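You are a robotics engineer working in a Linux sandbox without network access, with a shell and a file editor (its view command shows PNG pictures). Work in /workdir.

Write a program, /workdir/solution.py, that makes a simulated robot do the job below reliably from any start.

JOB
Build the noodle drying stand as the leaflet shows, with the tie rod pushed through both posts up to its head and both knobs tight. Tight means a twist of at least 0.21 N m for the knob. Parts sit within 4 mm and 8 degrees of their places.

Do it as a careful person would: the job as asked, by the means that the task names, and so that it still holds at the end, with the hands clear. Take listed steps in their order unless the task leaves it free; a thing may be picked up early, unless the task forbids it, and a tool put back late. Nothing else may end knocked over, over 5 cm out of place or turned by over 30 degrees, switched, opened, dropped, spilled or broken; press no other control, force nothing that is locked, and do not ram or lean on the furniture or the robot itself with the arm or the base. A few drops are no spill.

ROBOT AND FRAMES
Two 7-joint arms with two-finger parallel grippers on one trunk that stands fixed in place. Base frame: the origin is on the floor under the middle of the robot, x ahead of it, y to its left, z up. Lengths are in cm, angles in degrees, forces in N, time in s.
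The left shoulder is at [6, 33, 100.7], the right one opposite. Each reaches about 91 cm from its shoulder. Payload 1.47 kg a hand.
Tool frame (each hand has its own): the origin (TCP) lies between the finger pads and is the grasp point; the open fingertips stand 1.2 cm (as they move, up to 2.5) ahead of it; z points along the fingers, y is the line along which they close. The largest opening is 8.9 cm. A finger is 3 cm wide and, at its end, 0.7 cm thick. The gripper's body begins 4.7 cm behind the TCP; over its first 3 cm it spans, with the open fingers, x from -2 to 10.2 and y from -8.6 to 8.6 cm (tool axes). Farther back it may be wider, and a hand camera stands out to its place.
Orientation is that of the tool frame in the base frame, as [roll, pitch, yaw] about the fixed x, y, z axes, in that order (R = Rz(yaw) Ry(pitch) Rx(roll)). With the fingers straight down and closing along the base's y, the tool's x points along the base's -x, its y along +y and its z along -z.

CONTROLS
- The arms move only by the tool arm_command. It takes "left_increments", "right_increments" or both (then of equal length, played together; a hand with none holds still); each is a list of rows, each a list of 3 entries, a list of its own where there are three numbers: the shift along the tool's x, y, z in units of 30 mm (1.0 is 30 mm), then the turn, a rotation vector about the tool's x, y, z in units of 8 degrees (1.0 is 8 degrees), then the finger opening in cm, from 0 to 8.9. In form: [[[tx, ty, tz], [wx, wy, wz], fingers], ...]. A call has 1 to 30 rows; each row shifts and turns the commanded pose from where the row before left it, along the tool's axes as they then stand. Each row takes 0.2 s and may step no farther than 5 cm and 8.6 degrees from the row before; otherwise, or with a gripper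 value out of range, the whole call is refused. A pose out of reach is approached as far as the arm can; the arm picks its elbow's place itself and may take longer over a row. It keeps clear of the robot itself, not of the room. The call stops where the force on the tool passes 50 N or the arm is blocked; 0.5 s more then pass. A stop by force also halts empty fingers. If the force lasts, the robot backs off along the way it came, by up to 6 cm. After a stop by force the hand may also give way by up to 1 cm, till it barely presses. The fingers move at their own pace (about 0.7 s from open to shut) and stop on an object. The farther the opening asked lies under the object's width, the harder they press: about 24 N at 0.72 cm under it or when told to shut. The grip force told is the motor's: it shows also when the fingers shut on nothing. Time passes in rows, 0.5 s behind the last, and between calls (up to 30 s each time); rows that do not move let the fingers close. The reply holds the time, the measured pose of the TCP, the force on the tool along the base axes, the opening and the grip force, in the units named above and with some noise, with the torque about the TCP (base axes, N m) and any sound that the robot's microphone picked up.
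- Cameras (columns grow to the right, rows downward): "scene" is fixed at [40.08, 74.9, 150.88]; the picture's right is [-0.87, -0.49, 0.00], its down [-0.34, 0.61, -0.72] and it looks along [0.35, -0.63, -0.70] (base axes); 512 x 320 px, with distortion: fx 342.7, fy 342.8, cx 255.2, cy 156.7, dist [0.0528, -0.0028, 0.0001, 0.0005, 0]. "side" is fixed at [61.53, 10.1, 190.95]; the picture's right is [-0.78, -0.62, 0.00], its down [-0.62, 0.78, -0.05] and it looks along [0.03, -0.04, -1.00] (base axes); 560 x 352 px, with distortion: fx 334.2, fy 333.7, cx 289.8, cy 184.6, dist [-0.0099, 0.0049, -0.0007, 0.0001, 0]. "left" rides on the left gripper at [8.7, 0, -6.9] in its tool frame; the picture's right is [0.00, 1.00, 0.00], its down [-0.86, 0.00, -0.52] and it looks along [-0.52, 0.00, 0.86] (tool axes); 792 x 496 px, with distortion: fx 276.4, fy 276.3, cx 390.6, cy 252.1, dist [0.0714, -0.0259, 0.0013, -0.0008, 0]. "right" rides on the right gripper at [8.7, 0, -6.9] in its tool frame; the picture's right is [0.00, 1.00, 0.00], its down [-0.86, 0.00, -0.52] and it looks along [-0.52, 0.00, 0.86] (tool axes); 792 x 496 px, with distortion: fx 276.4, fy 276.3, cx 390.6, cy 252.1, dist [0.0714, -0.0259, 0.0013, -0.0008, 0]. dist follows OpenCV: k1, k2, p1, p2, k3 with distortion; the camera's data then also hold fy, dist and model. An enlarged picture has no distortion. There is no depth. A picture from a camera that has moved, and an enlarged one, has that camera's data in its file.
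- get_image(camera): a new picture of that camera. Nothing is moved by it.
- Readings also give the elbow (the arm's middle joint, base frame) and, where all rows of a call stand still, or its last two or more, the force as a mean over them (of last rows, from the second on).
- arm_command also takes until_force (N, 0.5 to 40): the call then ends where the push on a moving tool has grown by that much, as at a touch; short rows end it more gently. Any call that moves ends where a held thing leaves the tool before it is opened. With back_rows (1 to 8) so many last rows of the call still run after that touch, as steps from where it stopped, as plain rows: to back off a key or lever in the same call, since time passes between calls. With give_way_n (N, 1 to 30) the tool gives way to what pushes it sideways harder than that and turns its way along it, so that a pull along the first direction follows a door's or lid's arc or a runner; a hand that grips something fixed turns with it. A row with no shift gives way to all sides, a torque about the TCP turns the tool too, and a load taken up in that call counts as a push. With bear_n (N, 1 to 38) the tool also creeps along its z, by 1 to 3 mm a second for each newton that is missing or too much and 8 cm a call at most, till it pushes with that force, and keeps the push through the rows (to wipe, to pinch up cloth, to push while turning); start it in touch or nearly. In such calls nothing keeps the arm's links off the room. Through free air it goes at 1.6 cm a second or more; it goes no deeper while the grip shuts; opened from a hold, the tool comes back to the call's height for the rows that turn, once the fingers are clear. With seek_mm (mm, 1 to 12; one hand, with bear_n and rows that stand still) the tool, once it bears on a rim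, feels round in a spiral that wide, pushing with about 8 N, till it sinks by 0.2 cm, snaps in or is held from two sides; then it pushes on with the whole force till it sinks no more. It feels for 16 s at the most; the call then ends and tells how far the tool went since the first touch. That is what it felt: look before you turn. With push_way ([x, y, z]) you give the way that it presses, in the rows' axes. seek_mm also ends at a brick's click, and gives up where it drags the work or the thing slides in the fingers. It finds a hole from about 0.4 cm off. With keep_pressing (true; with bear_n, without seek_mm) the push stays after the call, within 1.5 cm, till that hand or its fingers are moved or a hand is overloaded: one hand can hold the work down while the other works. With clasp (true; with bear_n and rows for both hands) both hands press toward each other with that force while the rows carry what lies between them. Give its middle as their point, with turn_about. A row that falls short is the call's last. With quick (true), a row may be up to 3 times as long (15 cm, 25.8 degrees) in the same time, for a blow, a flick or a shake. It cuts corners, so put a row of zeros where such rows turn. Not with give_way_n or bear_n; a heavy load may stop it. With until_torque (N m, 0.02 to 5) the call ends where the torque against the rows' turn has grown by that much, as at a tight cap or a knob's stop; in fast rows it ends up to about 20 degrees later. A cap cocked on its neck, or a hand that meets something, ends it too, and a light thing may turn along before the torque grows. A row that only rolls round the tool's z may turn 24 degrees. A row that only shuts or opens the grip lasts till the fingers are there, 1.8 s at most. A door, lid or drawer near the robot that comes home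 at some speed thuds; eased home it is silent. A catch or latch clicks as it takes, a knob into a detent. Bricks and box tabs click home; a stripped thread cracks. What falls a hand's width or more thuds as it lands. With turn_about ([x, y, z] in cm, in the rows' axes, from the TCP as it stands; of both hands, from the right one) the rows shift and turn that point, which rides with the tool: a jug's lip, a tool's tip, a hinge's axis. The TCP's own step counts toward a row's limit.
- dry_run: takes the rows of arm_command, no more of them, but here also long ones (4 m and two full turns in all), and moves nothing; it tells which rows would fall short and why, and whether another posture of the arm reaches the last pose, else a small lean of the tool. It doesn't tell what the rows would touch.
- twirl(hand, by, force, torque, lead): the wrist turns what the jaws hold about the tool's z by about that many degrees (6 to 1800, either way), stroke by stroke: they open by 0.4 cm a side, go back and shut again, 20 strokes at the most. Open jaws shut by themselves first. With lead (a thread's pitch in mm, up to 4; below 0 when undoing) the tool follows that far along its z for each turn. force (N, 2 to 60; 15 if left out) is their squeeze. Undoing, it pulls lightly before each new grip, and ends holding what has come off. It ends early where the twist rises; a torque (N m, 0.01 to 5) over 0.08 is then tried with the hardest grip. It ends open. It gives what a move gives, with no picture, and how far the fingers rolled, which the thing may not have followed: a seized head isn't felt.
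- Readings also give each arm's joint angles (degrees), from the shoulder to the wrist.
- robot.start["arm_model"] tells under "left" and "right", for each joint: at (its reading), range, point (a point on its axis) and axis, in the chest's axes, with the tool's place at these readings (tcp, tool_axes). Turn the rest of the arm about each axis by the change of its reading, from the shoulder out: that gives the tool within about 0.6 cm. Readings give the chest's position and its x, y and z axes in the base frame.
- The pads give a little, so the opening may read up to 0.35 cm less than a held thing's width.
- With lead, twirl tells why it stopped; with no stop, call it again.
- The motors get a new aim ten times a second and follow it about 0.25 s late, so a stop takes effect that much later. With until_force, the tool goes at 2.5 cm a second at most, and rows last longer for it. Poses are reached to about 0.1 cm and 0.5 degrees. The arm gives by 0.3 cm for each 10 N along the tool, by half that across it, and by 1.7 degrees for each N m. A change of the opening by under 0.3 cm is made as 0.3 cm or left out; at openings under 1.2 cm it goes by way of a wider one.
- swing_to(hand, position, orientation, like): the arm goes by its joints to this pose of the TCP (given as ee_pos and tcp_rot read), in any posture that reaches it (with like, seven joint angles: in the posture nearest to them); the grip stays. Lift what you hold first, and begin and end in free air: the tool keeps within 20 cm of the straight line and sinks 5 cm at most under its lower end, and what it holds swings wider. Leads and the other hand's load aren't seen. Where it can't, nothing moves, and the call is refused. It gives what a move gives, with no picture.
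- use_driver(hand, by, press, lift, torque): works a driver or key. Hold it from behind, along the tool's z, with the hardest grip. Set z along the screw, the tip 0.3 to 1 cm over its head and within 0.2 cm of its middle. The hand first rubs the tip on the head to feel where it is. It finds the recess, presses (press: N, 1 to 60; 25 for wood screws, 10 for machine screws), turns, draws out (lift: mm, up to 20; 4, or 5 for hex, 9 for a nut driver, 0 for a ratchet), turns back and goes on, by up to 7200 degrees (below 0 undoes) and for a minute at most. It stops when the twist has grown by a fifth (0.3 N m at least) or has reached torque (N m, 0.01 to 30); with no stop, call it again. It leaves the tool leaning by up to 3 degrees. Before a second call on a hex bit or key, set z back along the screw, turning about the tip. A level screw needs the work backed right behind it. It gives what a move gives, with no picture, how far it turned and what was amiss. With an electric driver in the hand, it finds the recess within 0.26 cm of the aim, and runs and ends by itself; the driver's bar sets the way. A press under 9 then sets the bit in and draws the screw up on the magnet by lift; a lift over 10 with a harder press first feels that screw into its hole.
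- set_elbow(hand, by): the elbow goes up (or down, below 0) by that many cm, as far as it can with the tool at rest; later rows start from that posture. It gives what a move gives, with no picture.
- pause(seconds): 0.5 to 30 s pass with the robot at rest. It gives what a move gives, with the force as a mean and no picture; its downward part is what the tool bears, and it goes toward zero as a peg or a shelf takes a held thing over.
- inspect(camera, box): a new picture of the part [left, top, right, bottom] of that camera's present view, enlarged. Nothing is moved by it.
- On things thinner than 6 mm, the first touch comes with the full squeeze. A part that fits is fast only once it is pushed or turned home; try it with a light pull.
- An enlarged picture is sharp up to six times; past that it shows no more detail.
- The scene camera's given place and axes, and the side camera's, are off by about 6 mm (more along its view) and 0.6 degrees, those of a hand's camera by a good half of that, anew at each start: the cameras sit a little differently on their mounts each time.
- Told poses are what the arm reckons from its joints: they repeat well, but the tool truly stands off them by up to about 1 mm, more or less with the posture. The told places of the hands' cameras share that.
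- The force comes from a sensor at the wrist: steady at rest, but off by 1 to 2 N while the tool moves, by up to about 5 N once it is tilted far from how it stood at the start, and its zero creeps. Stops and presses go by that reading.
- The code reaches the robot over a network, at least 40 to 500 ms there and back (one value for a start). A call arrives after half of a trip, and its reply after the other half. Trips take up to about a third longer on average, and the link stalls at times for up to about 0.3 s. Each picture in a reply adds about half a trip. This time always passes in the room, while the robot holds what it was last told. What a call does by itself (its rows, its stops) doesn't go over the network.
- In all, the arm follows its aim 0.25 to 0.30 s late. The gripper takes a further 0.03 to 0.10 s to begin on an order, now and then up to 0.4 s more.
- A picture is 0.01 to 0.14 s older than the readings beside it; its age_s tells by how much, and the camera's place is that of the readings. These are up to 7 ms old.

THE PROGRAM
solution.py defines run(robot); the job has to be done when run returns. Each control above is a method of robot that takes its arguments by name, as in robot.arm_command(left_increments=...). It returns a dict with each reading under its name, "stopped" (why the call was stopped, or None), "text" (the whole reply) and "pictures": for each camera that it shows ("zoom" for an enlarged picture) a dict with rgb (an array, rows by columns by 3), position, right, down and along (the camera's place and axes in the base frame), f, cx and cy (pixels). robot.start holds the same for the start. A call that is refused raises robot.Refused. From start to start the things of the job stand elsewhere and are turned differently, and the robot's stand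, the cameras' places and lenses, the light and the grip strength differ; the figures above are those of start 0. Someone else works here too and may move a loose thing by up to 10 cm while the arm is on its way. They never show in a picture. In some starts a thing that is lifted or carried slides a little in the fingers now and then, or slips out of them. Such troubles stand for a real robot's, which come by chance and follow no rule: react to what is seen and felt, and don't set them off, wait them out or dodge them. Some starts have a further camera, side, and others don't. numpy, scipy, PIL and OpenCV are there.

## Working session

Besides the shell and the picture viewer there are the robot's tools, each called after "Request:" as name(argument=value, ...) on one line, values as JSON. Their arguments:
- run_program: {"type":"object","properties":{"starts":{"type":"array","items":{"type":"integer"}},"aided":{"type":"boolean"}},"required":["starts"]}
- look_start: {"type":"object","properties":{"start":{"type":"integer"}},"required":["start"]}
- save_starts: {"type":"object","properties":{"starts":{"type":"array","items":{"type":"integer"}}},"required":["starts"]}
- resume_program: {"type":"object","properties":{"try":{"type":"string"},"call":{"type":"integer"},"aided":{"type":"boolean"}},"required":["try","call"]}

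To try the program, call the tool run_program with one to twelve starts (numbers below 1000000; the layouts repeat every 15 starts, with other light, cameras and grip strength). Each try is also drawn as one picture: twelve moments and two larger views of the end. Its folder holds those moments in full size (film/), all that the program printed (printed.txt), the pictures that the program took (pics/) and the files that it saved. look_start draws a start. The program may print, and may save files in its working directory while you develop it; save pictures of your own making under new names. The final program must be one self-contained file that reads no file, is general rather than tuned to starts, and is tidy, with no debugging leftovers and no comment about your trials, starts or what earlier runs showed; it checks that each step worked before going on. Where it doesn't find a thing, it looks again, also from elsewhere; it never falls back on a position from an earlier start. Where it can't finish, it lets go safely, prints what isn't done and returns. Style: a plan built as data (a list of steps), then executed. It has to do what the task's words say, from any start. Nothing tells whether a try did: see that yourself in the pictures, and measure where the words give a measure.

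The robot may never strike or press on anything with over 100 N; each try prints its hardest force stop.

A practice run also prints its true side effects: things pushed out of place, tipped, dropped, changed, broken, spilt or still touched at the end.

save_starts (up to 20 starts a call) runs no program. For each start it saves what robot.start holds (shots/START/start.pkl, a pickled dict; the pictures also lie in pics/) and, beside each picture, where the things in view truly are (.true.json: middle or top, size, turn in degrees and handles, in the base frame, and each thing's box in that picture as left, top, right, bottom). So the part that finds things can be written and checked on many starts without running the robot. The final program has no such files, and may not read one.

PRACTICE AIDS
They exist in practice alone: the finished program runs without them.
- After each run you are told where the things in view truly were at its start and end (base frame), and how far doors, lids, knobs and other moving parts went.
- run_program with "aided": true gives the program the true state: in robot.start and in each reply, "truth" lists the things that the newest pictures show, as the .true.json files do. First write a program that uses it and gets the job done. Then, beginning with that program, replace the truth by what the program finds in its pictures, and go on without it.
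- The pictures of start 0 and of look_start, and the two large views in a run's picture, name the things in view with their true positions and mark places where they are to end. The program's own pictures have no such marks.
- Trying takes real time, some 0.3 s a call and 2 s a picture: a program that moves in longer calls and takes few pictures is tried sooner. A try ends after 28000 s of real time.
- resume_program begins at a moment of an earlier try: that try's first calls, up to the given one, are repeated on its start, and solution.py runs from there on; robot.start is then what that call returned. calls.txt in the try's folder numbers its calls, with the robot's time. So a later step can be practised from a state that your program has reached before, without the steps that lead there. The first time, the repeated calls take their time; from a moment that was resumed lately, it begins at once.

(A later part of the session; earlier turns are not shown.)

```bash
cd /workdir && cat src/50_job.py
```

```text
# ---------------------------------------------------------------- the workplace

TABLE_GUESS, FREE_AIR, BACK_OF_TABLE = 74.0, 34.0, 96.0
KIT = {"pan": 1, "post": 2, "tie rod": 1, "bar": 2, "knob": 2, "rod": 6}
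ENDS = (1, -1)      # of the board: left and right
VIEW_DOUBT = doubt(0.05, 0.06)


def home(hand):
    return pose([42, hand.sign * 38, 110], facing(0, 20))


def overview(hand, y):
    return pose([63, hand.sign * y, 108], facing(0, 28))


class Workplace:
    """The robot, and what is known of the board, the parts built onto it and those still loose."""

    def __init__(self, robot):
        self.rig = Rig(robot)
        self.left, self.right = self.rig.hands
        self.table, self.board, self.built, self.loose = TABLE_GUESS, None, {}, []

    def other(self, hand):
        return self.left if hand is self.right else self.right

    def hand_at(self, end):
        return self.left if end > 0 else self.right

    def hands_from(self, end):
        return [self.hand_at(end), self.hand_at(-end)]

    @property
    def stand(self):
        return ([self.board] if self.board else []) + list(self.built.values())

    @property
    def scene(self):
        return self.stand + self.loose + [hand.load for hand in self.rig.hands if hand.load]

    def on_board(self, x, y, z):
        return self.board.T @ pose([x, y, z])

    # -- getting about

    def free(self, hand, T, margin, gap=None, ignore=(), floor=None, other_at=None, room=2.5):
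        """Whether the hand can stand at the pose with what it holds, keep the margin from the parts,
        and leave that much room to the other hand."""
        if not hand.arm.reaches(T):
            return False
        movers = [(gripper(round(gap or max(hand.gap, hand.opening), 1)), T), (CAMERA, T)]
        if hand.load and hand.load not in ignore:
            movers.append((hand.load.shape, T @ hand.load.T))
        other = self.other(hand)
        others = [(part.shape, part.T, margin) for part in self.stand + self.loose if part not in ignore]
        for there in other_at or [other.T]:
            others += [(gripper(round(other.gap, 1)), there, room), (CAMERA, there, room)]
        for shape, here in movers:
            P = apply(here, shape.points)
            if P[:, 2].min() < self.table + (margin if floor is None else floor) or P[:, 0].max() > BACK_OF_TABLE:
                return False
            if any(touch(shape, here, *thing) for thing in others):
                return False
        return True

    def free_way(self, hand, poses, margin, **options):
        for a, b in zip(poses, poses[1:]):
            n = int(max(np.linalg.norm(a[:3, 3] - b[:3, 3]) / 1.5, apart(a, b) / 5)) + 1
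            if not all(self.free(hand, between(a, b, i / n), margin, **options) for i in range(n, 0, -1)):
                return False
        return True

    def route(self, hand, goal, room):
        """The poses of the lowest way to the goal that is clear: straight there, or else up, across and down."""
        start = hand.T
        if self.free_way(hand, [start, goal], 1.0, floor=3, room=room):
            return [goal]

        def legs(T, height):
            sidesteps = [0 * X, -5 * X, 6 * hand.sign * Y, -7 * T[:3, 2], -11 * X, 12 * hand.sign * Y - 5 * X]
            ways = [[T, shifted(T, aside), shifted(T, aside + max(height - T[2, 3], 0) * Z)] for aside in sidesteps]
            return [way for way in ways if self.free_way(hand, way, 0.3, room=room)]

        for height in np.arange(min(start[2, 3], goal[2, 3]), self.table + 42, 4.0):
            for up, down in itertools.product(legs(start, height), legs(goal, height)):
                if self.free_way(hand, [up[-1], down[-1]], 1.0, floor=3, room=room):
                    return up[1:] + down[::-1]

    def move(self, hand, goal):
        poses = self.route(hand, goal, 2.5) or self.route(hand, goal, 1.0)
        if not poses:
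            raise Trouble(f"the {hand.side} hand has no clear way to {goal[:3, 3].round(1)}")
        hand.go(*poses)

    def overhead(self, hand, T):
        """The pose raised into free air, and drawn back as far as the arm's reach asks."""
        T = shifted(T, max(self.table + FREE_AIR - T[2, 3], 0) * Z)
        for _ in range(15):
            if not hand.arm.reaches(T, 3):
                T = shifted(T, 2 * unit((hand.arm.shoulder - T[:3, 3]) * [1, 1, 0]))
        return T

    def travel(self, hand, goal):
        """Takes an empty hand to the pose through the free air, where the arm regains its plain posture."""
        if hand.miss(goal) < 3 and apart(hand.T, goal) < 10:
            return self.move(hand, goal)
        if hand.T[2, 3] < self.table + FREE_AIR - 1 and hand.T[0, 3] > AREA[0, 0] - 2:
            self.move(hand, self.overhead(hand, hand.T))
        hand.swing(self.overhead(hand, goal), goal)
        if hand.miss(goal) > 0.5:
            self.move(hand, goal)

    def withdraw(self, *hands):
        """Takes the hands out of the way, the higher one first."""
        for hand in sorted(hands or self.rig.hands, key=lambda hand: -hand.T[2, 3]):
            if hand.miss(home(hand)) > 1:
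                self.travel(hand, home(hand))

    def back_off(self, hand):
        """Eases an empty hand out of a tight place, by feel and the freest way."""
        if not self.free(hand, hand.T, 0.6):
            ways = [6 * unit(way) for way in (Z - hand.T[:3, 2], -hand.T[:3, 2], Z, -X)]
            way = max(ways, key=lambda way: sum(self.free(hand, shifted(hand.T, share * way), share / 2 - 0.1)
                                                for share in np.linspace(0.1, 1, 8)))
            hand.feel(shifted(hand.T, way), 8, 0.5)

    def watch(self, hand, point, azimuth, elevation, other_at=None, nearest=22):
        """Sets an empty hand where its camera sees the point from about that way."""
        for farther, rise, turn in itertools.product((0, 6, 12), (0, 10, 20), (0, 20 * hand.sign, -15 * hand.sign)):
            R = facing(azimuth + turn + 180, 106 - elevation - rise)
            eye = point + (nearest + farther) * rot(Z, azimuth + turn) @ rot(Y, -elevation - rise) @ X
            T = pose(eye - R @ EYE, R)
            if hand.miss(T) < 2 and apart(hand.T, T) < 5:
                return
            if self.free(hand, T, 2.0, floor=4, other_at=other_at) and hand.arm.posture(self.overhead(hand, T), T)[1]:
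                return self.travel(hand, T)
        raise Trouble(f"there is no room for the {hand.side} hand to watch from")

    # -- looking

    def survey(self):
        """Finds the board, calibrates both hand cameras on it, and finds the loose parts."""
        self.board = None
        self.withdraw()
        wide, close = [], []
        for hand in self.rig.hands:
            wide += self.look_over(hand)
            if self.board is None:
                self.find_board(wide)
            close.append(wide[-1])
            for offset, R in (([-7, hand.sign * 5, 15], facing(-hand.sign * 80)),
                              ([5, hand.sign * 3, 12], facing(0, 44)),
                              ([-4, hand.sign * 13, 13], facing(hand.sign * 85))):
                hand.go(pose(self.board.T[:3, 3] + offset, R))
                close.append(self.rig.look(hand))
            self.withdraw(hand)
        self.calibrate(close)
        self.take_stock(wide)

    def look_over(self, hand):
        """Pictures of that hand's half of the table."""
        views = []
        for y in (33, 8):
            self.travel(hand, overview(hand, y))
            views.append(self.rig.look(hand))
        return views

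    def find_board(self, views):
        found = find(KINDS["board"], views, self.table, [], 1)
        if not found:
            raise Trouble("the board is not in sight")
        self.board = found[0]
        if self.board.T[0, 0] < 0:
            self.board.T = self.board.T @ pose(R=rot(Z, 180))

    def calibrate(self, views):
        """Finds how the cameras sit, and their colour casts, from four pictures of the bare board by each."""
        unknowns = {self.board: doubt(1, [0, 0, 3]), **{hand.mount: doubt(0.4, 0.4) for hand in self.rig.hands}}
        pairs = [(view, self.board) for view in views]
        fit(pairs, unknowns, [], (12, 8, 6, 4))
        share, _ = fit(pairs, {**unknowns, **{view: 3 * VIEW_DOUBT for view in views}}, [], (4, 2.5, 2))
        if share < 0.75:
            for hand in self.rig.hands:
                hand.mount = Mount()
            raise Trouble("the pictures of the board do not agree")
        self.table = self.board.T[2, 3] - BOARD_THICK
        top = apply(self.board.T, [[x, y, 0] for x in (-4, 0, 4) for y in range(-8, 9, 2)])
        for view in views[2::4]:
            view.mount.cast = np.median(view.sample(view.warmth, view.project(top)[None])) - WOOD_WARMTH
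            view.mount.margin = 0.15
        note("cal", share, [(untwist(h.mount.T), h.mount.cast) for h in self.rig.hands], untwist(self.board.T))

    def take_stock(self, views):
        """Checks that the loose parts lie where they were last seen, and searches for all others."""
        for part in list(self.loose):
            share, count = best_fit(part, [part.T], KINDS[part.name].doubt, views, self.scene)
            note("stock", part, share, count, views, self.scene)
            if share < 0.65 or count < 30:
                self.loose.remove(part)
        for name, number in KIT.items():
            missing = number - sum(part.name == name for part in self.scene)
            if missing > 0:
                self.loose += find(KINDS[name], views, self.table, self.scene, missing)
        note("loose", [(part.name, part.T[:3, 3].round(1).tolist()) for part in self.loose])

    def follow_stand(self, views, reach=2.0):
        """Measures the board anew, as the first view shows it, and moves along what is built on it."""
        before, pairs = self.board.T.copy(), [(view, self.board) for view in views]
        unknowns = {self.board: doubt([0.3, 0.3, 0.05], [0, 0, 0.5]), **{view: VIEW_DOUBT for view in views[1:]}}

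        def guesses():
            yield before
            self.set_stand(before)
            motions = nudges(before, (reach, reach, 0), (0, 0, 2 * reach), max(0.4, reach / 14))
            yield from likeliest(self.board, motions, views, self.scene)

        for guess in guesses():
            self.set_stand(guess)
            start = self.board.T
            share, count = fit(pairs, unknowns, self.scene)
            found, self.board.T = self.board.T, start
            note("board", share, count, untwist(inv(before) @ found))
            if share > 0.7 and count > 60:
                return self.set_stand(found)
        self.set_stand(before)
        raise Trouble("the board is no longer where it was")

    def set_stand(self, T):
        motion = T @ inv(self.board.T)
        for part in self.stand:
            part.T = motion @ part.T

    def measure(self, part, views, doubt_at, motions=None, good=0.85):
        """Fits a part to the views; unless that is good, also from where the likeliest of the motions take it."""
        before = part.T
        share, count = best_fit(part, [before], doubt_at, views, self.scene)
        if share < good and motions:
            first, part.T = part.T, before
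            guesses = [first] + likeliest(part, motions, views, self.scene)
            share, count = best_fit(part, guesses, doubt_at, views, self.scene)
        note("measure", part, share, count, views, self.scene, untwist(inv(before) @ part.T))
        if share < 0.6 or count < 30:
            part.T = before
            raise Trouble(f"the {part.name} is not seen where it should be")
```

```bash
cd /workdir && cat src/55_handling.py
```

```text
# ---------------------------------------------------------------- handling parts

# How far a part that was just let go may be from its seat, along the board's axes.
SLACK = {"pan": (0.35, 0.35, 0.3), "post": (0.3, 0.3, 0.4), "bar": (1.4, 1.4, 0.3), "rod": (0.3, 0.25, 0.3)}


def pinch(point, yaw, lean, gap, floor):
    """The tool's pose with the lowest corner of its fingertips over the point, at the height floor."""
    R = facing(yaw, lean)
    corner = R @ [-np.clip(lean / 10, -1.5, 1.5), 0, fingertip(gap)]
    drop = fingertip(gap) * np.cos(np.radians(lean)) + 1.5 * abs(np.sin(np.radians(lean)))
    return pose([point[0] - corner[0], point[1] - corner[1], floor + drop], R)


def astride(part, stations, leans, rolls=(0,)):
    """Grasps of a long part from above, as tool poses with the part's width between the fingers.

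    stations are distances from the part's middle. The fingers lean along the part, and roll about a round one.
    """
    kind = KINDS[part.name]
    spine = part.T @ kind.spine
    if len(kind.rolls) == 1:
        spine = spine @ pose(R=rot(X, heading([spine[2, 2], -spine[2, 1]])))
    else:
        rolls = [roll for roll in range(0, 360, 90) if (spine[:3, :3] @ rot(X, roll))[2, 2] > 0.5]
    for station, roll, lean, way, depth in itertools.product(stations, rolls, leans, (0, 180), (0.72, 0.4)):
        width = kind.breadth(roll)
        yield spine @ pose(station * X, rot(X, roll)) @ pinch([0, 0], way, lean, width, -depth), width


def way_out(T):
    """The direction nearest to straight up in which open fingers can leave a part."""
    return unit(Z - T[2, 1] * T[:3, 1] - 0.01 * T[:3, 2])


def turns(axis, step):
    return [pose(R=rot(axis, angle)) for angle in range(0, 360, step)]


def slides(part, reach):
    """Small motions of a part that lies flat; up to that far along its length, which its long edges do not show."""
    spine = part.T @ KINDS[part.name].spine
    return nudges(pose(spine[:3, 3], rot(Z, heading(spine[:3, 0]))), (0 if part.shape.rod else reach, 0.8, 0), 3 * Z)


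class Transfer:
    """How a part is to be handled: by which hand, with the tool at which pose in the part's frame,
    and to which pose on the board."""

    def __init__(self, hand, part, grasp, seat, width, play):
        self.hand, self.part, self.grasp, self.seat = hand, part, grasp, seat
        self.width, self.opening = width, width + 2 * play


class Job(Workplace):
    """Picks parts up, brings them to their places, lets them go and checks them."""

    def __init__(self, robot):
        super().__init__(robot)
        self.done = set()

    # -- taking

    def choose(self, name, key=lambda part: 0):
        parts = [part for part in self.loose if part.name == name]
        if not parts:
            raise Trouble(f"no loose {name} is in sight")
        return sorted(parts, key=key)

    def transfers(self, hands, parts, grasps, seats, prefer, play):
        """The ways of handling one of the parts that are clear both where it lies and at one of the seats.

        grasps(part) gives tool poses and widths; seats are poses on the board that are all alike; prefer(hand) is
        the tool's best orientation there. The fingers open by play on each side, or by less where room is scarce.
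        """
        for play, part, hand in itertools.product((play, 0.2), parts, hands):
            for T, width in grasps(part):
                alone = dict(gap=width + 2 * play, ignore=[part], other_at=[home(self.other(hand))])
                hover = shifted(T, 4 * way_out(T))
                if not (self.free_way(hand, [hover, T], 0.1, **alone) and self.free(hand, hover, 0.6, **alone)):
                    continue
                grasp = inv(part.T) @ T
                for seat in sorted(seats, key=lambda seat: apart(self.board.T @ seat @ grasp, prefer(hand)))[:6]:
                    there = self.board.T @ seat @ grasp
                    if hand.arm.reaches(shifted(there, 4 * Z)) and self.free(hand, there, 0.1, **alone):
                        yield Transfer(hand, part, grasp, seat, width, play)

    def plan(self, hands, parts, *wishes):
        for transfer in self.transfers(hands, parts, *wishes):
            return transfer
        raise Trouble(f"no grasp of the {parts[0].name} is clear")

    def post_watcher(self, transfer, point, azimuth, elevation, nearest=22):
        """Sets the free hand where it sees that point on the board and is not in the other's way."""
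        there = self.board.T @ transfer.seat @ transfer.grasp
        busy = [transfer.part.T @ transfer.grasp, there, shifted(there, 7 * Z)]
        self.watch(self.other(transfer.hand), apply(self.board.T, point), azimuth, elevation, busy, nearest)

    def pick(self, transfer):
        """Takes up a loose part, which is measured on the way in: from beside it and from above."""
        hand, part = transfer.hand, transfer.part
        hand.opening = transfer.opening
        goal = part.T @ transfer.grasp
        outward, out = hand.sign * goal[:3, 1] * np.sign(goal[1, 1]), way_out(goal)
        lookouts = [shifted(goal, up * Z - back * X + aside * outward)
                    for up in (8, 5) for back in (0, 3, 6, 9) for aside in (8, -8)]
        self.travel(hand, next((T for T in lookouts if self.free(hand, T, 1.0)), shifted(goal, 4 * out)))
        views = [self.rig.look(hand)]
        self.measure(part, views, KINDS[part.name].doubt, slides(part, 6), good=0.93)
        self.move(hand, shifted(part.T @ transfer.grasp, 4 * out))
        views.append(self.rig.look(hand))
        self.measure(part, views, KINDS[part.name].doubt)
        if spots_seen(part, views, self.scene) < -0.3:
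            best_fit(part, KINDS[part.name].twins(part.T), KINDS[part.name].doubt, views, self.scene)
            raise Trouble(f"the {part.name} lies another way round than it seemed")
        self.close_on(transfer, out)
        hand.go(shifted(hand.T, 4 * Z), step=2)

    def close_on(self, transfer, out):
        """Brings the open fingers round the part, against that direction, and shuts them."""
        hand, part, goal = transfer.hand, transfer.part, transfer.part.T @ transfer.grasp
        hand.go(shifted(goal, 2.5 * out))
        if hand.feel(goal, 5, 0.5) and (hand.T - goal)[:3, 3] @ out > 0.25:
            raise Trouble(f"the fingers met something on their way to the {part.name}")
        hand.grip(0)
        if abs(hand.gap - transfer.width) > 0.4 or hand.gap < 0.1:
            raise Trouble(f"the fingers did not close on the {part.name}")
        self.forget(part)
        part.T, part.hand, part.gap = inv(hand.T) @ part.T, hand, hand.gap
        hand.load, hand.trail = part, [hand.command]

    def forget(self, part):
        self.loose = [other for other in self.loose if other is not part]
        self.built = {key: other for key, other in self.built.items() if other is not part}

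    # -- measuring

    def look(self, hand, ends=()):
        """Pictures from the working hand and the other; the board and its posts at these ends are measured."""
        views = [self.rig.look(h) for h in (hand, self.other(hand))]
        self.follow_stand(views)
        for end in ends:
            self.measure_upright(end, views)
        return views

    def measure_upright(self, end, views):
        """Measures how a post leans in its socket; by its bar, once it has one."""
        post, bar = self.built["post", end], self.built.get(("bar", end))
        upright = self.on_board(0, end * SOCKET_Y, -SOCKET_DEPTH)
        foot = upright[:3, 3]
        if bar:
            before = bar.T
            self.measure(bar, views, lambda T: doubt(0.3, [1, 1, 3]), nudges(upright, turns=(4, 4, 4), step=0.3), 0.73)
            post.T = about(foot, turn_onto(Z, bar.T[:3, 3] - foot)) @ upright
            if ("knob", end) in self.built:
                self.built["knob", end].T = shifted(self.built["knob", end].T, (bar.T - before)[:3, 3])
            note("bar on board", untwist(inv(self.board.T) @ bar.T))
        else:
            post.T = upright
            self.measure(post, views, lambda T: doubt([0.04, 0.04, 0.03], [1.5, 1.5, 0.5]),
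                         nudges(upright, turns=(3, 3, 0), step=0.3))
            note("post on board", untwist(inv(self.board.T) @ post.T))

    def measure_load(self, hand, views, droop=0.7):
        """Measures how the held part sits in the fingers; it may have slid or turned between the pads."""
        pads = pose(1.5 * Z)
        self.measure(hand.load, views, lambda T: doubt([0.5, 0.1, 0.5], [droop, 3, droop], inv(T) @ pads),
                     nudges(pads, (1.2, 0, 1.2), (0, 21, 0)))

    # -- placing

    def aim(self, hand, target, ends=(), **options):
        """Brings the held part to the pose target(), by what the cameras show of it and of the stand."""
        for _ in range(3):
            hand.go(target() @ inv(hand.load.T))
            self.measure_load(hand, self.look(hand, ends), **options)
            error = untwist(inv(target()) @ hand.T @ hand.load.T)
            note("aim error", error)
            if np.linalg.norm(error[:3]) < 0.4 and np.linalg.norm(error[3:]) < 2:
                break
        if hand.miss(target() @ inv(hand.load.T)) > 0.15:
            hand.go(target() @ inv(hand.load.T))

    def lower(self, hand, above, hover, force, ends=(), **options):
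        """Feels the held part down into its place; if it lands on a rim, it is lifted and aimed anew.

        above(height) is the part's pose that far over its place.
        """
        for nudge in 0.12 * np.array([0 * X, 0 * X, X, -X, Y, -Y]):
            self.aim(hand, lambda: shifted(above(hover), nudge), ends, **options)
            hand.feel(shifted(above(-0.5), nudge) @ inv(hand.load.T), force)
            height = (hand.T @ hand.load.T - above(0))[2, 3]
            note("lowered to", height, untwist(inv(above(0)) @ hand.T @ hand.load.T))
            if height < 0.3:
                return
        raise Trouble(f"the {hand.load.name} does not go into its place")

    def unload(self, hand):
        """From now on the held part counts as built, if it has a place in the stand, or else as loose."""
        part = hand.load
        part.T, part.hand, hand.load = hand.T @ part.T, None, None
        if part.key:
            self.built[part.key] = part
        else:
            self.loose.append(part)

    def let_go(self, transfer, key):
        transfer.part.key, transfer.part.seat = key, transfer.seat
        self.unload(transfer.hand)
        transfer.hand.grip(transfer.opening)

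    def confirm(self, part, views):
        """Checks a part that was let go; if it is not in its place, it counts as loose again."""
        try:
            self.measure(part, views, lambda T: doubt(0.3, 2), slides(part, 1.6), good=0.73)
            error = untwist(inv(self.board.T) @ part.T @ inv(pose(R=part.seat[:3, :3])))
            error[:3] -= part.seat[:3, 3]
            note(part.name, "lies", error)
            if (np.abs(error[:3]) > SLACK[part.name]).any() or np.linalg.norm(error[3:]) > 6:
                raise Trouble(f"the {part.name} is off its place by {error[:3].round(2)} cm")
        except Trouble:
            self.forget(part)
            self.loose.append(part)
            part.key = None
            raise

    # -- when something goes wrong

    def put_back(self, hand):
        """Takes a held part back along the way it came, to where it was taken."""
        taken = hand.trail[0]
        hand.go(hand.command, *[T for T in hand.trail[::-1] if np.linalg.norm(T[:3, 3] - taken[:3, 3]) > 2.5])
        hand.feel(taken, 5)

    def clear_away(self):
        """Sets down what is held, opens the fingers and takes both hands home."""
        for hand in sorted(self.rig.hands, key=lambda hand: bool(hand.load)):
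            if hand.load:
                with contextlib.suppress(Trouble):
                    self.put_back(hand)
                self.unload(hand)
            if hand.opening < hand.gap - 0.05:
                hand.grip(hand.gap + 0.8)
            with contextlib.suppress(Trouble):
                self.back_off(hand)
                self.withdraw(hand)
        self.withdraw()

    def take_another_look(self):
        """Measures the stand and the loose parts anew."""
        views = []
        for hand in self.rig.hands:
            views += self.look_over(hand)
            self.withdraw(hand)
        self.follow_stand(views[1::2], 10)
        for key, part in list(self.built.items()):
            if key not in self.done and part.name in SLACK:
                with contextlib.suppress(Trouble):
                    self.confirm(part, views)
                    self.done.add(key)
        self.take_stock(views)


def note(*things):
    pass
```

```bash
cd /workdir && cat src/60_steps.py src/90_plan.py
```

```text
# ---------------------------------------------------------------- pan, posts and bars

def wall_grasps(pan):
    """Grasps of the pan by an end wall, the outer one first."""
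    grasps = [pan.T @ turn @ pinch([-1.5, end * (PAN_Y - PAN_WALL)], 0, lean, 0.2, 0.6)
              for lean in (40, 45, 50, 30) for turn in turns(Z, 180) for end in ENDS]
    return [(T, 0.25) for T in sorted(grasps, key=lambda T: (T[1, 3] - pan.T[1, 3]) * pan.T[1, 3] < 0)]


def set_pan(job):
    """The pan is taken by one end wall and set between the cleats."""
    pan, = job.choose("pan")
    transfer = job.plan(job.hands_from(pan.T[1, 3]), [pan], wall_grasps, turns(Z, 180), lambda hand: facing(0, 40), 0.6)
    hand = transfer.hand
    job.post_watcher(transfer, [0, -hand.sign * 8, 2], -hand.sign * 150, 70)
    job.pick(transfer)

    def above(height):
        return job.board.T @ transfer.seat @ pose(height * Z)

    job.move(hand, above(3) @ inv(pan.T))
    job.lower(hand, above, 1.4, 4, droop=2)
    job.let_go(transfer, "pan")
    hand.go(shifted(hand.T, 4 * Z), step=2)
    job.confirm(pan, job.look(hand))
    job.withdraw()


def stand_post(job, end):
    """A post is taken near its middle, turned upright and put into its socket."""
    seats = [pose([0, end * SOCKET_Y, -SOCKET_DEPTH]) @ turn for turn in turns(Z, 180)]
    transfer = job.plan(job.hands_from(-1), job.choose("post", lambda part: -part.T[1, 3]),
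                        lambda post: astride(post, (2.7, 5.2, 0.2, 7), (0, 10, -15, 20)),
                        seats, lambda hand: facing(0, 90), 0.55)
    hand, post = transfer.hand, transfer.part
    job.post_watcher(transfer, [0, end * SOCKET_Y, 3], -hand.sign * (100 if end != hand.sign else 130), 35)
    job.pick(transfer)

    def above(height):
        return job.board.T @ transfer.seat @ pose(height * Z)

    job.move(hand, above(SOCKET_DEPTH + 3) @ inv(post.T))
    job.lower(hand, above, SOCKET_DEPTH + 0.8, 8)
    job.let_go(transfer, ("post", end))
    hand.go(shifted(hand.T, -6 * hand.T[:3, 2]), step=2)
    job.confirm(post, job.look(hand))
    job.withdraw()


def fit_bar(job, end):
    """A notched bar is taken at its middle, lowered over the post's stud, and draws the post upright."""
    seats = [pose([0, end * SOCKET_Y, SHOULDER_Z - SOCKET_DEPTH]) @ turn for turn in turns(Z, 180)]
    transfer = job.plan(job.hands_from(-1), job.choose("bar", lambda part: -part.T[1, 3]),
                        lambda bar: astride(bar, (0, -2.5, 2.5), (45, 50, 35, 20)),
                        seats, lambda hand: facing(0, 45), 0.55)
    hand, bar, post = transfer.hand, transfer.part, job.built["post", end]
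    job.post_watcher(transfer, transfer.seat[:3, 3], -hand.sign * 135, 0)
    job.pick(transfer)

    def above(height):
        return pose(apply(post.T, (SHOULDER_Z + height) * Z), (job.board.T @ transfer.seat)[:3, :3])

    job.move(hand, shifted(above(5), 4 * hand.sign * Y) @ inv(bar.T))
    job.measure_load(hand, job.look(hand, [end]))
    hand.go(above(5) @ inv(bar.T))
    job.lower(hand, above, 3.8, 5, [end])
    hand.go(shifted(hand.T, (job.board.T @ transfer.seat - hand.T @ bar.T)[:3, 3] * [1, 1, 0]))
    job.let_go(transfer, ("bar", end))
    hand.go(shifted(hand.T, 4 * Z), step=2)
    job.confirm(bar, job.look(hand, [end]))
    job.withdraw()


# ---------------------------------------------------------------- the tie rod

HOLE_HEIGHT = HOLE_Z - SOCKET_DEPTH


def hole_in(post, face):
    """The middle of the cross hole on the post's left (1) or right (-1) face."""
    return apply(post.T, [0, face * np.sign(post.T[1, 1]) * POST_HALF, HOLE_Z])


def tie_rod_at(job, like, depth, dip=0.0):
    """The tie rod's pose, rolled like the given one, with its tip that deep behind the right post's outer face
    and dipping by that angle."""
    start = hole_in(job.built["post", -1], -1)
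    way = unit(hole_in(job.built["post", 1], -1) - start)
    level = pose(start + (depth - TIE_LONG) * way, turn_onto(like[:3, 2], way) @ like[:3, :3])
    return about(start + POST_HALF * way, rot(np.cross(Z, way), dip)) @ level


def depth_of(job, T):
    return (inv(tie_rod_at(job, T, 0)) @ T)[2, 3]


def hold_board(job):
    """The left hand's fingertips press the board down at its far left corner, so that it cannot slide."""
    hand, corner = job.left, apply(job.board.T, [4.8, 13.5, 0])
    T = pinch(corner, -75, 50, 0, corner[2])
    hand.grip(0)
    job.travel(hand, shifted(T, 2 * Z))
    if not hand.feel(shifted(T, -0.5 * Z), 3):
        raise Trouble("the fingers missed the board")
    hand.play(hand.still(3), bear_n=20, keep_pressing=True, push_way=(-hand.T[2, :3]).tolist())


def push_tie_rod(job, depth, dip):
    """Slides the held tie rod in. The right post leans with the drag and may bind; drawing back frees it."""
    hand = job.right
    like, tool = hand.T @ hand.load.T, inv(hand.load.T)
    for force in (9, 9, 12, 12, 15, 18):
        if not hand.feel(tie_rod_at(job, like, depth, dip) @ tool, force, 0.3):
            return
        reached = depth_of(job, hand.T @ hand.load.T)
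        note("bound at", reached)
        hand.go(tie_rod_at(job, like, reached - 0.8, dip) @ tool, step=0.5)
    raise Trouble("the tie rod does not slide in")


def enter_tie_rod(job):
    """The tie rod is pushed through the right post until it balances there."""
    def grasps(tie):
        """By the end with the head, the fingers leaning toward the tip."""
        return [(T, width) for T, width in astride(tie, [7.5 - TIE_LONG / 2], (50, 45, 35), (0, 20, -20))
                if T[:3, 2] @ tie.T[:3, 2] > 0]

    seats = [pose([0, -SOCKET_Y - POST_HALF - 20, HOLE_HEIGHT], rot(X, -90)) @ turn for turn in turns(Z, 10)]
    transfer = job.plan([job.right], job.choose("tie rod"), grasps, seats,
                        lambda hand: rot(Y, -15) @ facing(90, 50), 0.6)
    hand, tie = transfer.hand, transfer.part
    job.post_watcher(transfer, [0, -SOCKET_Y - 3, HOLE_HEIGHT], 170, 20)
    job.pick(transfer)

    def entered(depth):
        return tie_rod_at(job, job.board.T @ transfer.seat, depth)

    job.move(hand, entered(-3) @ inv(tie.T))
    job.aim(hand, lambda: entered(-0.8), [-1])
    hold_board(job)
    for depth, dip in ((1.5, 0), (4, 1.5), (15, 1.5), (19.2, 0.5)):
        push_tie_rod(job, depth, dip)
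    hand.go(entered(18.7) @ inv(tie.T), within=0.15)
    job.let_go(transfer, "tie rod")
    hand.go(shifted(hand.T, 4 * Z - 2 * Y), step=2)


def thread_tie_rod(job):
    """The tie rod is taken anew between the posts, led through the left post and pushed up to its head."""
    hand, tie, span = job.right, job.built["tie rod"], 2 * SOCKET_Y
    if job.left.miss(home(job.left)) < 1:
        hold_board(job)
    way, point = tie.T[:3, 2], apply(tie.T, (TIE_LONG - max(7.8, depth_of(job, tie.T) - 18)) * Z)
    T = about(point, rot(way, -58)) @ pinch(point, heading(way), 12, 1.2, point[2] - 1.2)
    transfer = Transfer(hand, tie, inv(tie.T) @ T, None, 2 * TIE_RADIUS, 0.8)
    hand.opening = transfer.opening
    back = unit(-T[:3, 2] + way * (way @ T[:3, 2]))
    job.travel(hand, shifted(T, 6 * back))
    pivot = job.on_board(0, -SOCKET_Y, HOLE_HEIGHT)[:3, 3]
    droops = nudges(pose(pivot), turns=(9, 0, 3), step=0.25)
    job.measure(tie, job.look(hand), lambda T: doubt([0.1, 0.1, 0.2], 3, pose(apply(inv(T), pivot))), droops)
    note("tie", untwist(inv(tie_rod_at(job, tie.T, 0)) @ tie.T))
    job.close_on(transfer, back)
    like = hand.T @ tie.T

    def entered(depth, dip=0):
        return tie_rod_at(job, like, depth, dip)

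    if depth_of(job, like) < span - 1.5:
        hand.go(entered(depth_of(job, like), 1) @ inv(tie.T), step=0.5, turn=2)
        push_tie_rod(job, span - 1.5, 1)
    if depth_of(job, like) < span + 0.5:
        job.aim(hand, lambda: entered(span - 0.9), [1])
    push_tie_rod(job, TIE_LONG - 0.5, 0)
    hand.feel(entered(TIE_LONG + 2.5) @ inv(tie.T), 10, 0.15)
    note("tie", untwist(inv(entered(TIE_LONG)) @ hand.T @ tie.T))
    hand.go(shifted(hand.T, -0.5 * way), within=0.15)
    job.let_go(transfer, "tie rod")
    hand.go(shifted(hand.T, 6 * back), step=2)
    job.left.go(shifted(job.left.T, 3 * Z))
    job.withdraw(job.left)
    job.watch(hand, hole_in(job.built["post", -1], -1), -150, 35)
    if head_gap(job, job.look(hand, [-1])) > 0.2:
        raise Trouble("the tie rod is not in up to its head")
    job.withdraw()


def head_gap(job, views):
    """Measures how far the tie rod's head stands off the right post."""
    tie = job.built.pop("tie rod")
    head = Part("tie rod's head", HEAD, tie_rod_at(job, tie.T, TIE_LONG))
    try:
        outward = [pose(-gap * head.T[:3, 2]) for gap in np.arange(0, 4, 0.3)]
        job.measure(head, views, lambda T: doubt([0.1, 0.1, 0.5], 0.5), outward)
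        tie.T = tie_rod_at(job, tie.T, depth_of(job, head.T))
    finally:
        job.built["tie rod"] = tie
    note("head gap", TIE_LONG - depth_of(job, tie.T))
    return TIE_LONG - depth_of(job, tie.T)


# ---------------------------------------------------------------- the plan

ATTEMPTS = 5

# Each step: what it is for, the key under which it counts as done, and the function with its arguments.
PLAN = [("look over the table", "survey", Job.survey),
        ("flour pan", "pan", set_pan),
        ("left post", ("post", 1), stand_post, 1),
        ("right post", ("post", -1), stand_post, -1),
        ("tie rod through the right post", "tie rod", enter_tie_rod),
        ("tie rod up to its head", "tied", thread_tie_rod),
        ("left bar", ("bar", 1), fit_bar, 1),
        ("right bar", ("bar", -1), fit_bar, -1),
        ("left knob on its stud", ("knob", 1), start_knob, 1),
        ("left knob tight", ("tight", 1), tighten_knob, 1),
        ("right knob on its stud", ("knob", -1), start_knob, -1),
        ("right knob tight", ("tight", -1), tighten_knob, -1),
        ("posts upright", "upright", true_up),
        # In this order the rods keep the stand in balance, and the fingers have room beside each.
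        *[(f"drying rod at {notch:+} cm", ("rod", notch), lay_rod, notch)
          for notch in (-3.6, 9.6, -6.6, 6.6, -9.6, 3.6)],
        ("hands clear", "clear", Job.withdraw)]


def run(robot):
    carry_out(Job(robot))


def carry_out(job):
    failures, troubled = collections.Counter(), False
    while pending := [step for step in PLAN if step[1] not in job.done]:
        name, key, action, *arguments = pending[0]
        try:
            if troubled:
                job.clear_away()
                if "survey" in job.done:
                    job.take_another_look()
                troubled = False
                continue
            note("step", job, name)
            action(job, *arguments)
            job.done.add(key)
        except Trouble as trouble:
            print(f"{name}: {trouble}")
            note("trouble", trouble)
            failures[key] += 1
            troubled = True
            if failures[key] == ATTEMPTS:
                with contextlib.suppress(Trouble):
                    job.clear_away()
                print("Not done:", ", ".join(step[0] for step in pending))
                return
    print("The stand is built.")
```

```bash
cd /workdir && cat src/65_knobs.py; cat build.sh dbuild.sh; ls dev runs | head -150
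```

```text
# ---------------------------------------------------------------- the knobs

STROKE, PITCH, THREAD_LONG, KNOB_OPENING, TIGHT = 110, 0.1, 0.6, 4.1, 0.21


def knob_grasp(T, yaw, lean=20):
    """The tool's pose round a knob at T. It leans, since upright it would be out of the arm's reach."""
    corner = T[:3, 3] - np.interp(lean, [20, 35, 50], [1.4, 0.5, 0]) * rot(Z, yaw) @ X
    return pinch(corner, yaw, lean, 2 * KNOB_RADIUS, T[2, 3] + 0.4)


def stroke_yaw(job, end):
    """The tool's yaw at the beginning of a stroke."""
    return heading(job.on_board(0, end * SOCKET_Y, 0)[:3, 3] - job.hand_at(end).arm.shoulder) + STROKE / 2


def arc(T, axis, degrees, step=8.0):
    """Poses from T on round the vertical line through the point axis."""
    return [about(axis, rot(Z, turn)) @ T for turn in np.linspace(0, degrees, int(abs(degrees) / step) + 2)[1:]]


def watch_knob(job, end):
    hand, top = job.hand_at(end), job.built["bar", end].T @ pose(BAR_HIGH * Z)
    busy = [hand.T, *arc(hand.T, top[:3, 3], -STROKE / 2, 30),
            *arc(knob_grasp(top, stroke_yaw(job, end)), top[:3, 3], -STROKE, 30)]
    job.watch(job.other(hand), top[:3, 3], -end * 120, 20, busy, 28)


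def knob_height(job, end, views):
    """Measures how far the knob stands over its bar."""
    knob, top = job.built["knob", end], job.built["bar", end].T @ pose(BAR_HIGH * Z)
    knob.T = shifted(top, 0.3 * Z)
    job.measure(knob, views, lambda T: doubt([0.06, 0.06, 0.4], 0.1), [pose(rise * Z) for rise in (-0.3, 0.3, 1.0)])
    note("knob on bar", untwist(inv(top) @ knob.T))
    return (knob.T - top)[2, 3]


def grip_knob(hand):
    hand.grip(0)
    if abs(hand.gap - 2 * KNOB_RADIUS) > 0.4:
        raise Trouble("the fingers did not close on the knob")


def draw_upright(job, end, turn=0.0):
    """The hand that grips a knob draws its post upright and turns it by that angle."""
    hand, knob = job.hand_at(end), job.built["knob", end]
    lean = (job.on_board(0, end * SOCKET_Y, 0) - knob.T)[:3, 3] * [1, 1, 0]
    knob.T = shifted(knob.T, lean)
    hand.go(about(knob.T[:3, 3], rot(Z, turn)) @ shifted(hand.command, lean), step=0.3, turn=1, within=0.12)


def stroke(job, end, turn=STROKE, **options):
    """The fingers shut on the knob, turn it clockwise, open and come back; tells whether it resisted."""
    hand, knob = job.hand_at(end), job.built["knob", end]
    start, axis, lowest = hand.command, knob.T[:3, 3], apply(job.built["bar", end].T, BAR_HIGH * Z)[2]
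    grip_knob(hand)
    stopped = hand.play(hand.rows(arc(start, axis, -turn), 1, 8.5), until_torque=0.2, **options)
    knob.T = pose([axis[0], axis[1], max(axis[2] - PITCH * turn / 360, lowest)])
    hand.opening = KNOB_OPENING
    back = arc(hand.command, axis, apart(start, hand.command))[:-1] + [knob_grasp(knob.T, stroke_yaw(job, end))]
    if hand.play(hand.still() + hand.rows(back, 1, 8.5)):
        raise Trouble("the open fingers met something beside the knob")
    return bool(stopped)


def wring(job, end):
    """Turns the knob on in small steps, until it is well tight; returns the greatest twist that it bore."""
    hand, twists = job.hand_at(end), []
    idle = hand.torque[2]
    grip_knob(hand)
    for goal in arc(hand.command, job.built["knob", end].T[:3, 3], -60, 2.5):
        hand.go(goal, turn=1.3)
        twists.append(hand.torque[2])
        if twists[-1] - idle > 1.7 * TIGHT:
            break
    hand.grip(KNOB_OPENING)
    note("twists", np.array(twists) - idle, hand.torque[2] - idle)
    return max(twists) - max(idle, hand.torque[2])


def start_knob(job, end):
    """A knob is set on the post's stud and given its first turn under a light press."""
    hand, bar = job.hand_at(end), job.built["bar", end]

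    def grasps(knob):
        yaw = heading(apply(inv(knob.T), hand.arm.shoulder) * -1)
        return [(knob.T @ knob_grasp(np.eye(4), yaw + end * turn, lean), 2 * KNOB_RADIUS)
                for lean in (20, 35, 50, 60) for turn in (0, -20, 20, -40, 40, -60, 60)]

    seats = [pose([0, end * SOCKET_Y, SHOULDER_Z + BAR_HIGH - SOCKET_DEPTH]) @ turn for turn in turns(Z, 5)]
    transfer = job.plan([hand], job.choose("knob", lambda part: -end * part.T[1, 3]), grasps, seats,
                        lambda hand: facing(stroke_yaw(job, end), 20), 0.55)
    knob = transfer.part
    job.pick(transfer)

    def above(height):
        return pose(apply(bar.T, (BAR_HIGH + THREAD_LONG + height) * Z), (job.board.T @ transfer.seat)[:3, :3])

    job.move(hand, above(3.5) @ inv(knob.T))
    watch_knob(job, end)
    job.look(hand, [end])
    job.lower(hand, above, 1.6, 3, [end])
    knob.key = "knob", end
    job.unload(hand)
    for turn in (STROKE / 2, STROKE, STROKE):
        stroke(job, end, turn, bear_n=3, push_way=(-hand.T[2, :3]).tolist())
    hand.go(shifted(hand.T, 3.5 * Z), step=2)


def tighten_knob(job, end):
    """With its post drawn upright, the knob is run down in quick strokes and tightened in a slow one."""
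    hand, knob = job.hand_at(end), job.built["knob", end]
    hand.opening = KNOB_OPENING
    job.travel(hand, shifted(knob_grasp(knob.T, stroke_yaw(job, end)), 3.5 * Z))
    watch_knob(job, end)
    knob_height(job, end, job.look(hand, [end]))
    hand.go(knob_grasp(knob.T, stroke_yaw(job, end)), step=1)
    grip_knob(hand)
    draw_upright(job, end)
    if not any(stroke(job, end) for _ in range(24)):
        raise Trouble("the knob turns without getting tight")
    if wring(job, end) < 1.2 * TIGHT:
        raise Trouble("the knob cannot be made tight")
    hand.go(shifted(hand.T, 3.5 * Z), step=2)
    if knob_height(job, end, job.look(hand, [end])) > 0.25:
        raise Trouble("the knob is stuck above its bar")
    job.withdraw()


def true_up(job):
    """The tie rod's friction can hold the posts leaning; both hands set them upright and the bars square."""
    def grasp(end):
        return knob_grasp(job.built["knob", end].T, stroke_yaw(job, end) - STROKE / 2)

    for end in ENDS:
        job.hand_at(end).opening = KNOB_OPENING
        job.travel(job.hand_at(end), shifted(grasp(end), 3.5 * Z))
    for tolerance in (0.1, 0.15, 0.2, 0.3):
        job.look(job.left, ENDS)
        errors = [untwist(inv(job.on_board(0, end * SOCKET_Y, 0)) @ job.built["bar", end].T) for end in ENDS]
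        if all(np.hypot(*error[:2]) < tolerance and abs(error[5]) < 10 * tolerance for error in errors):
            return job.withdraw()
        for end in ENDS:
            job.hand_at(end).go(grasp(end), step=1)
            grip_knob(job.hand_at(end))
        for end, error in zip(ENDS, errors):
            draw_upright(job, end, np.clip(-error[5], -3, 3))
        for hand in job.rig.hands:
            hand.grip(KNOB_OPENING)
        for hand in job.rig.hands:
            hand.go(shifted(hand.T, 3.5 * Z), step=2)
    raise Trouble("the posts do not stay upright")


# ---------------------------------------------------------------- the drying rods

def lay_rod(job, notch):
    """A drying rod is taken at its middle and laid into the notches that far ahead of the posts."""
    height = SHOULDER_Z - SOCKET_DEPTH + NOTCH_FLOOR + ROD_RADIUS
    seats = [pose([notch, 0, height], rot(X, way)) @ turn for way in (90, -90) for turn in turns(Z, 5)]
    transfer = job.plan(job.hands_from(1), job.choose("rod", lambda part: part.T[1, 3]),
                        lambda rod: astride(rod, (0, -2, 2), (50, 45, 35, 20), (0, 20, -20)), seats,
                        lambda hand: rot(Y, -np.clip(8 + 2.5 * notch, 0, 30)) @ facing(-90 * hand.sign, 50), 0.35)
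    hand, rod = transfer.hand, transfer.part
    job.post_watcher(transfer, [0, -hand.sign * SOCKET_Y, height], -hand.sign * 145, 35, 32)
    job.pick(transfer)

    def above(lift):
        """The rod's pose over the notches as they truly stand, in the middle of the board."""
        seat, bars = job.board.T @ transfer.seat, [job.built["bar", end].T for end in ENDS]
        a, b = (apply(T, [notch * np.sign(T[0, 0]), 0, NOTCH_FLOOR + ROD_RADIUS + lift]) for T in bars)
        way = unit(b - a) * np.sign((b - a) @ seat[:3, 2])
        return pose(a + way * (way @ (seat[:3, 3] - a)), turn_onto(seat[:3, 2], way) @ seat[:3, :3])

    job.move(hand, above(4) @ inv(rod.T))
    job.lower(hand, above, 1.8, 2, ENDS)
    job.let_go(transfer, ("rod", notch))
    hand.go(shifted(hand.T, -5 * unit(hand.T[:3, 2] * [1, 0, 1])), step=2)
    job.confirm(rod, job.look(hand))
#!/bin/bash
# usage: build.sh [extra dev files]  -> solution.py
cd /workdir; cat src/*.py "$@" > solution.py; python3 -m py_compile solution.py
#!/bin/bash
# usage: dbuild.sh [state file to resume or -] [stop step] [snaps 0/1] [extra file]
cd /workdir; R=None; [ -n "$1" ] && [ "$1" != "-" ] && R="'/workdir/$1'"
echo "RESUME=$R; STOP=${2:-99}; SNAPS=${3:-1}" > /tmp/cfg.py
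./build.sh /tmp/cfg.py dev/hooks.py dev/devrun.py $4
dev:
b_end.py
b_held.py
b_len.py
b_spot.py
devrun.py
dims.py
e1.py
e10.py
e11.py
e2.py
e3.py
e4.py
e5.py
e6.py
e7.py
e8.py
e9.py
ed.py
hooks.py
kin.py
lg.sh
lib0.py
off.py
sec.sh
show.py
t_col.py
t_find.py
t_grip.py
t_pan.py
twin.py
vis0.py

runs:
002_start0
003_start0
004_start0
005_start0
006_start0
007_start0
007_start21
008_start0
009_start0
010_start0
011_start0
011_start3
012_start0
012_start3
013_start3
014_start3
015_start3
016_start3
017_start3
018_start3
019_start3
020_start3
021_start3
022_start3
023_start3
024_start3
025_start3
026_start3
027_start3
028_start3
029_start3
030_start1
030_start2
031_start1
031_start2
032_start1
032_start2
032_start4
032_start5
033_start0
033_start10
033_start11
033_start12
033_start13
033_start14
033_start4
033_start5
033_start6
033_start7
033_start8
033_start9
```

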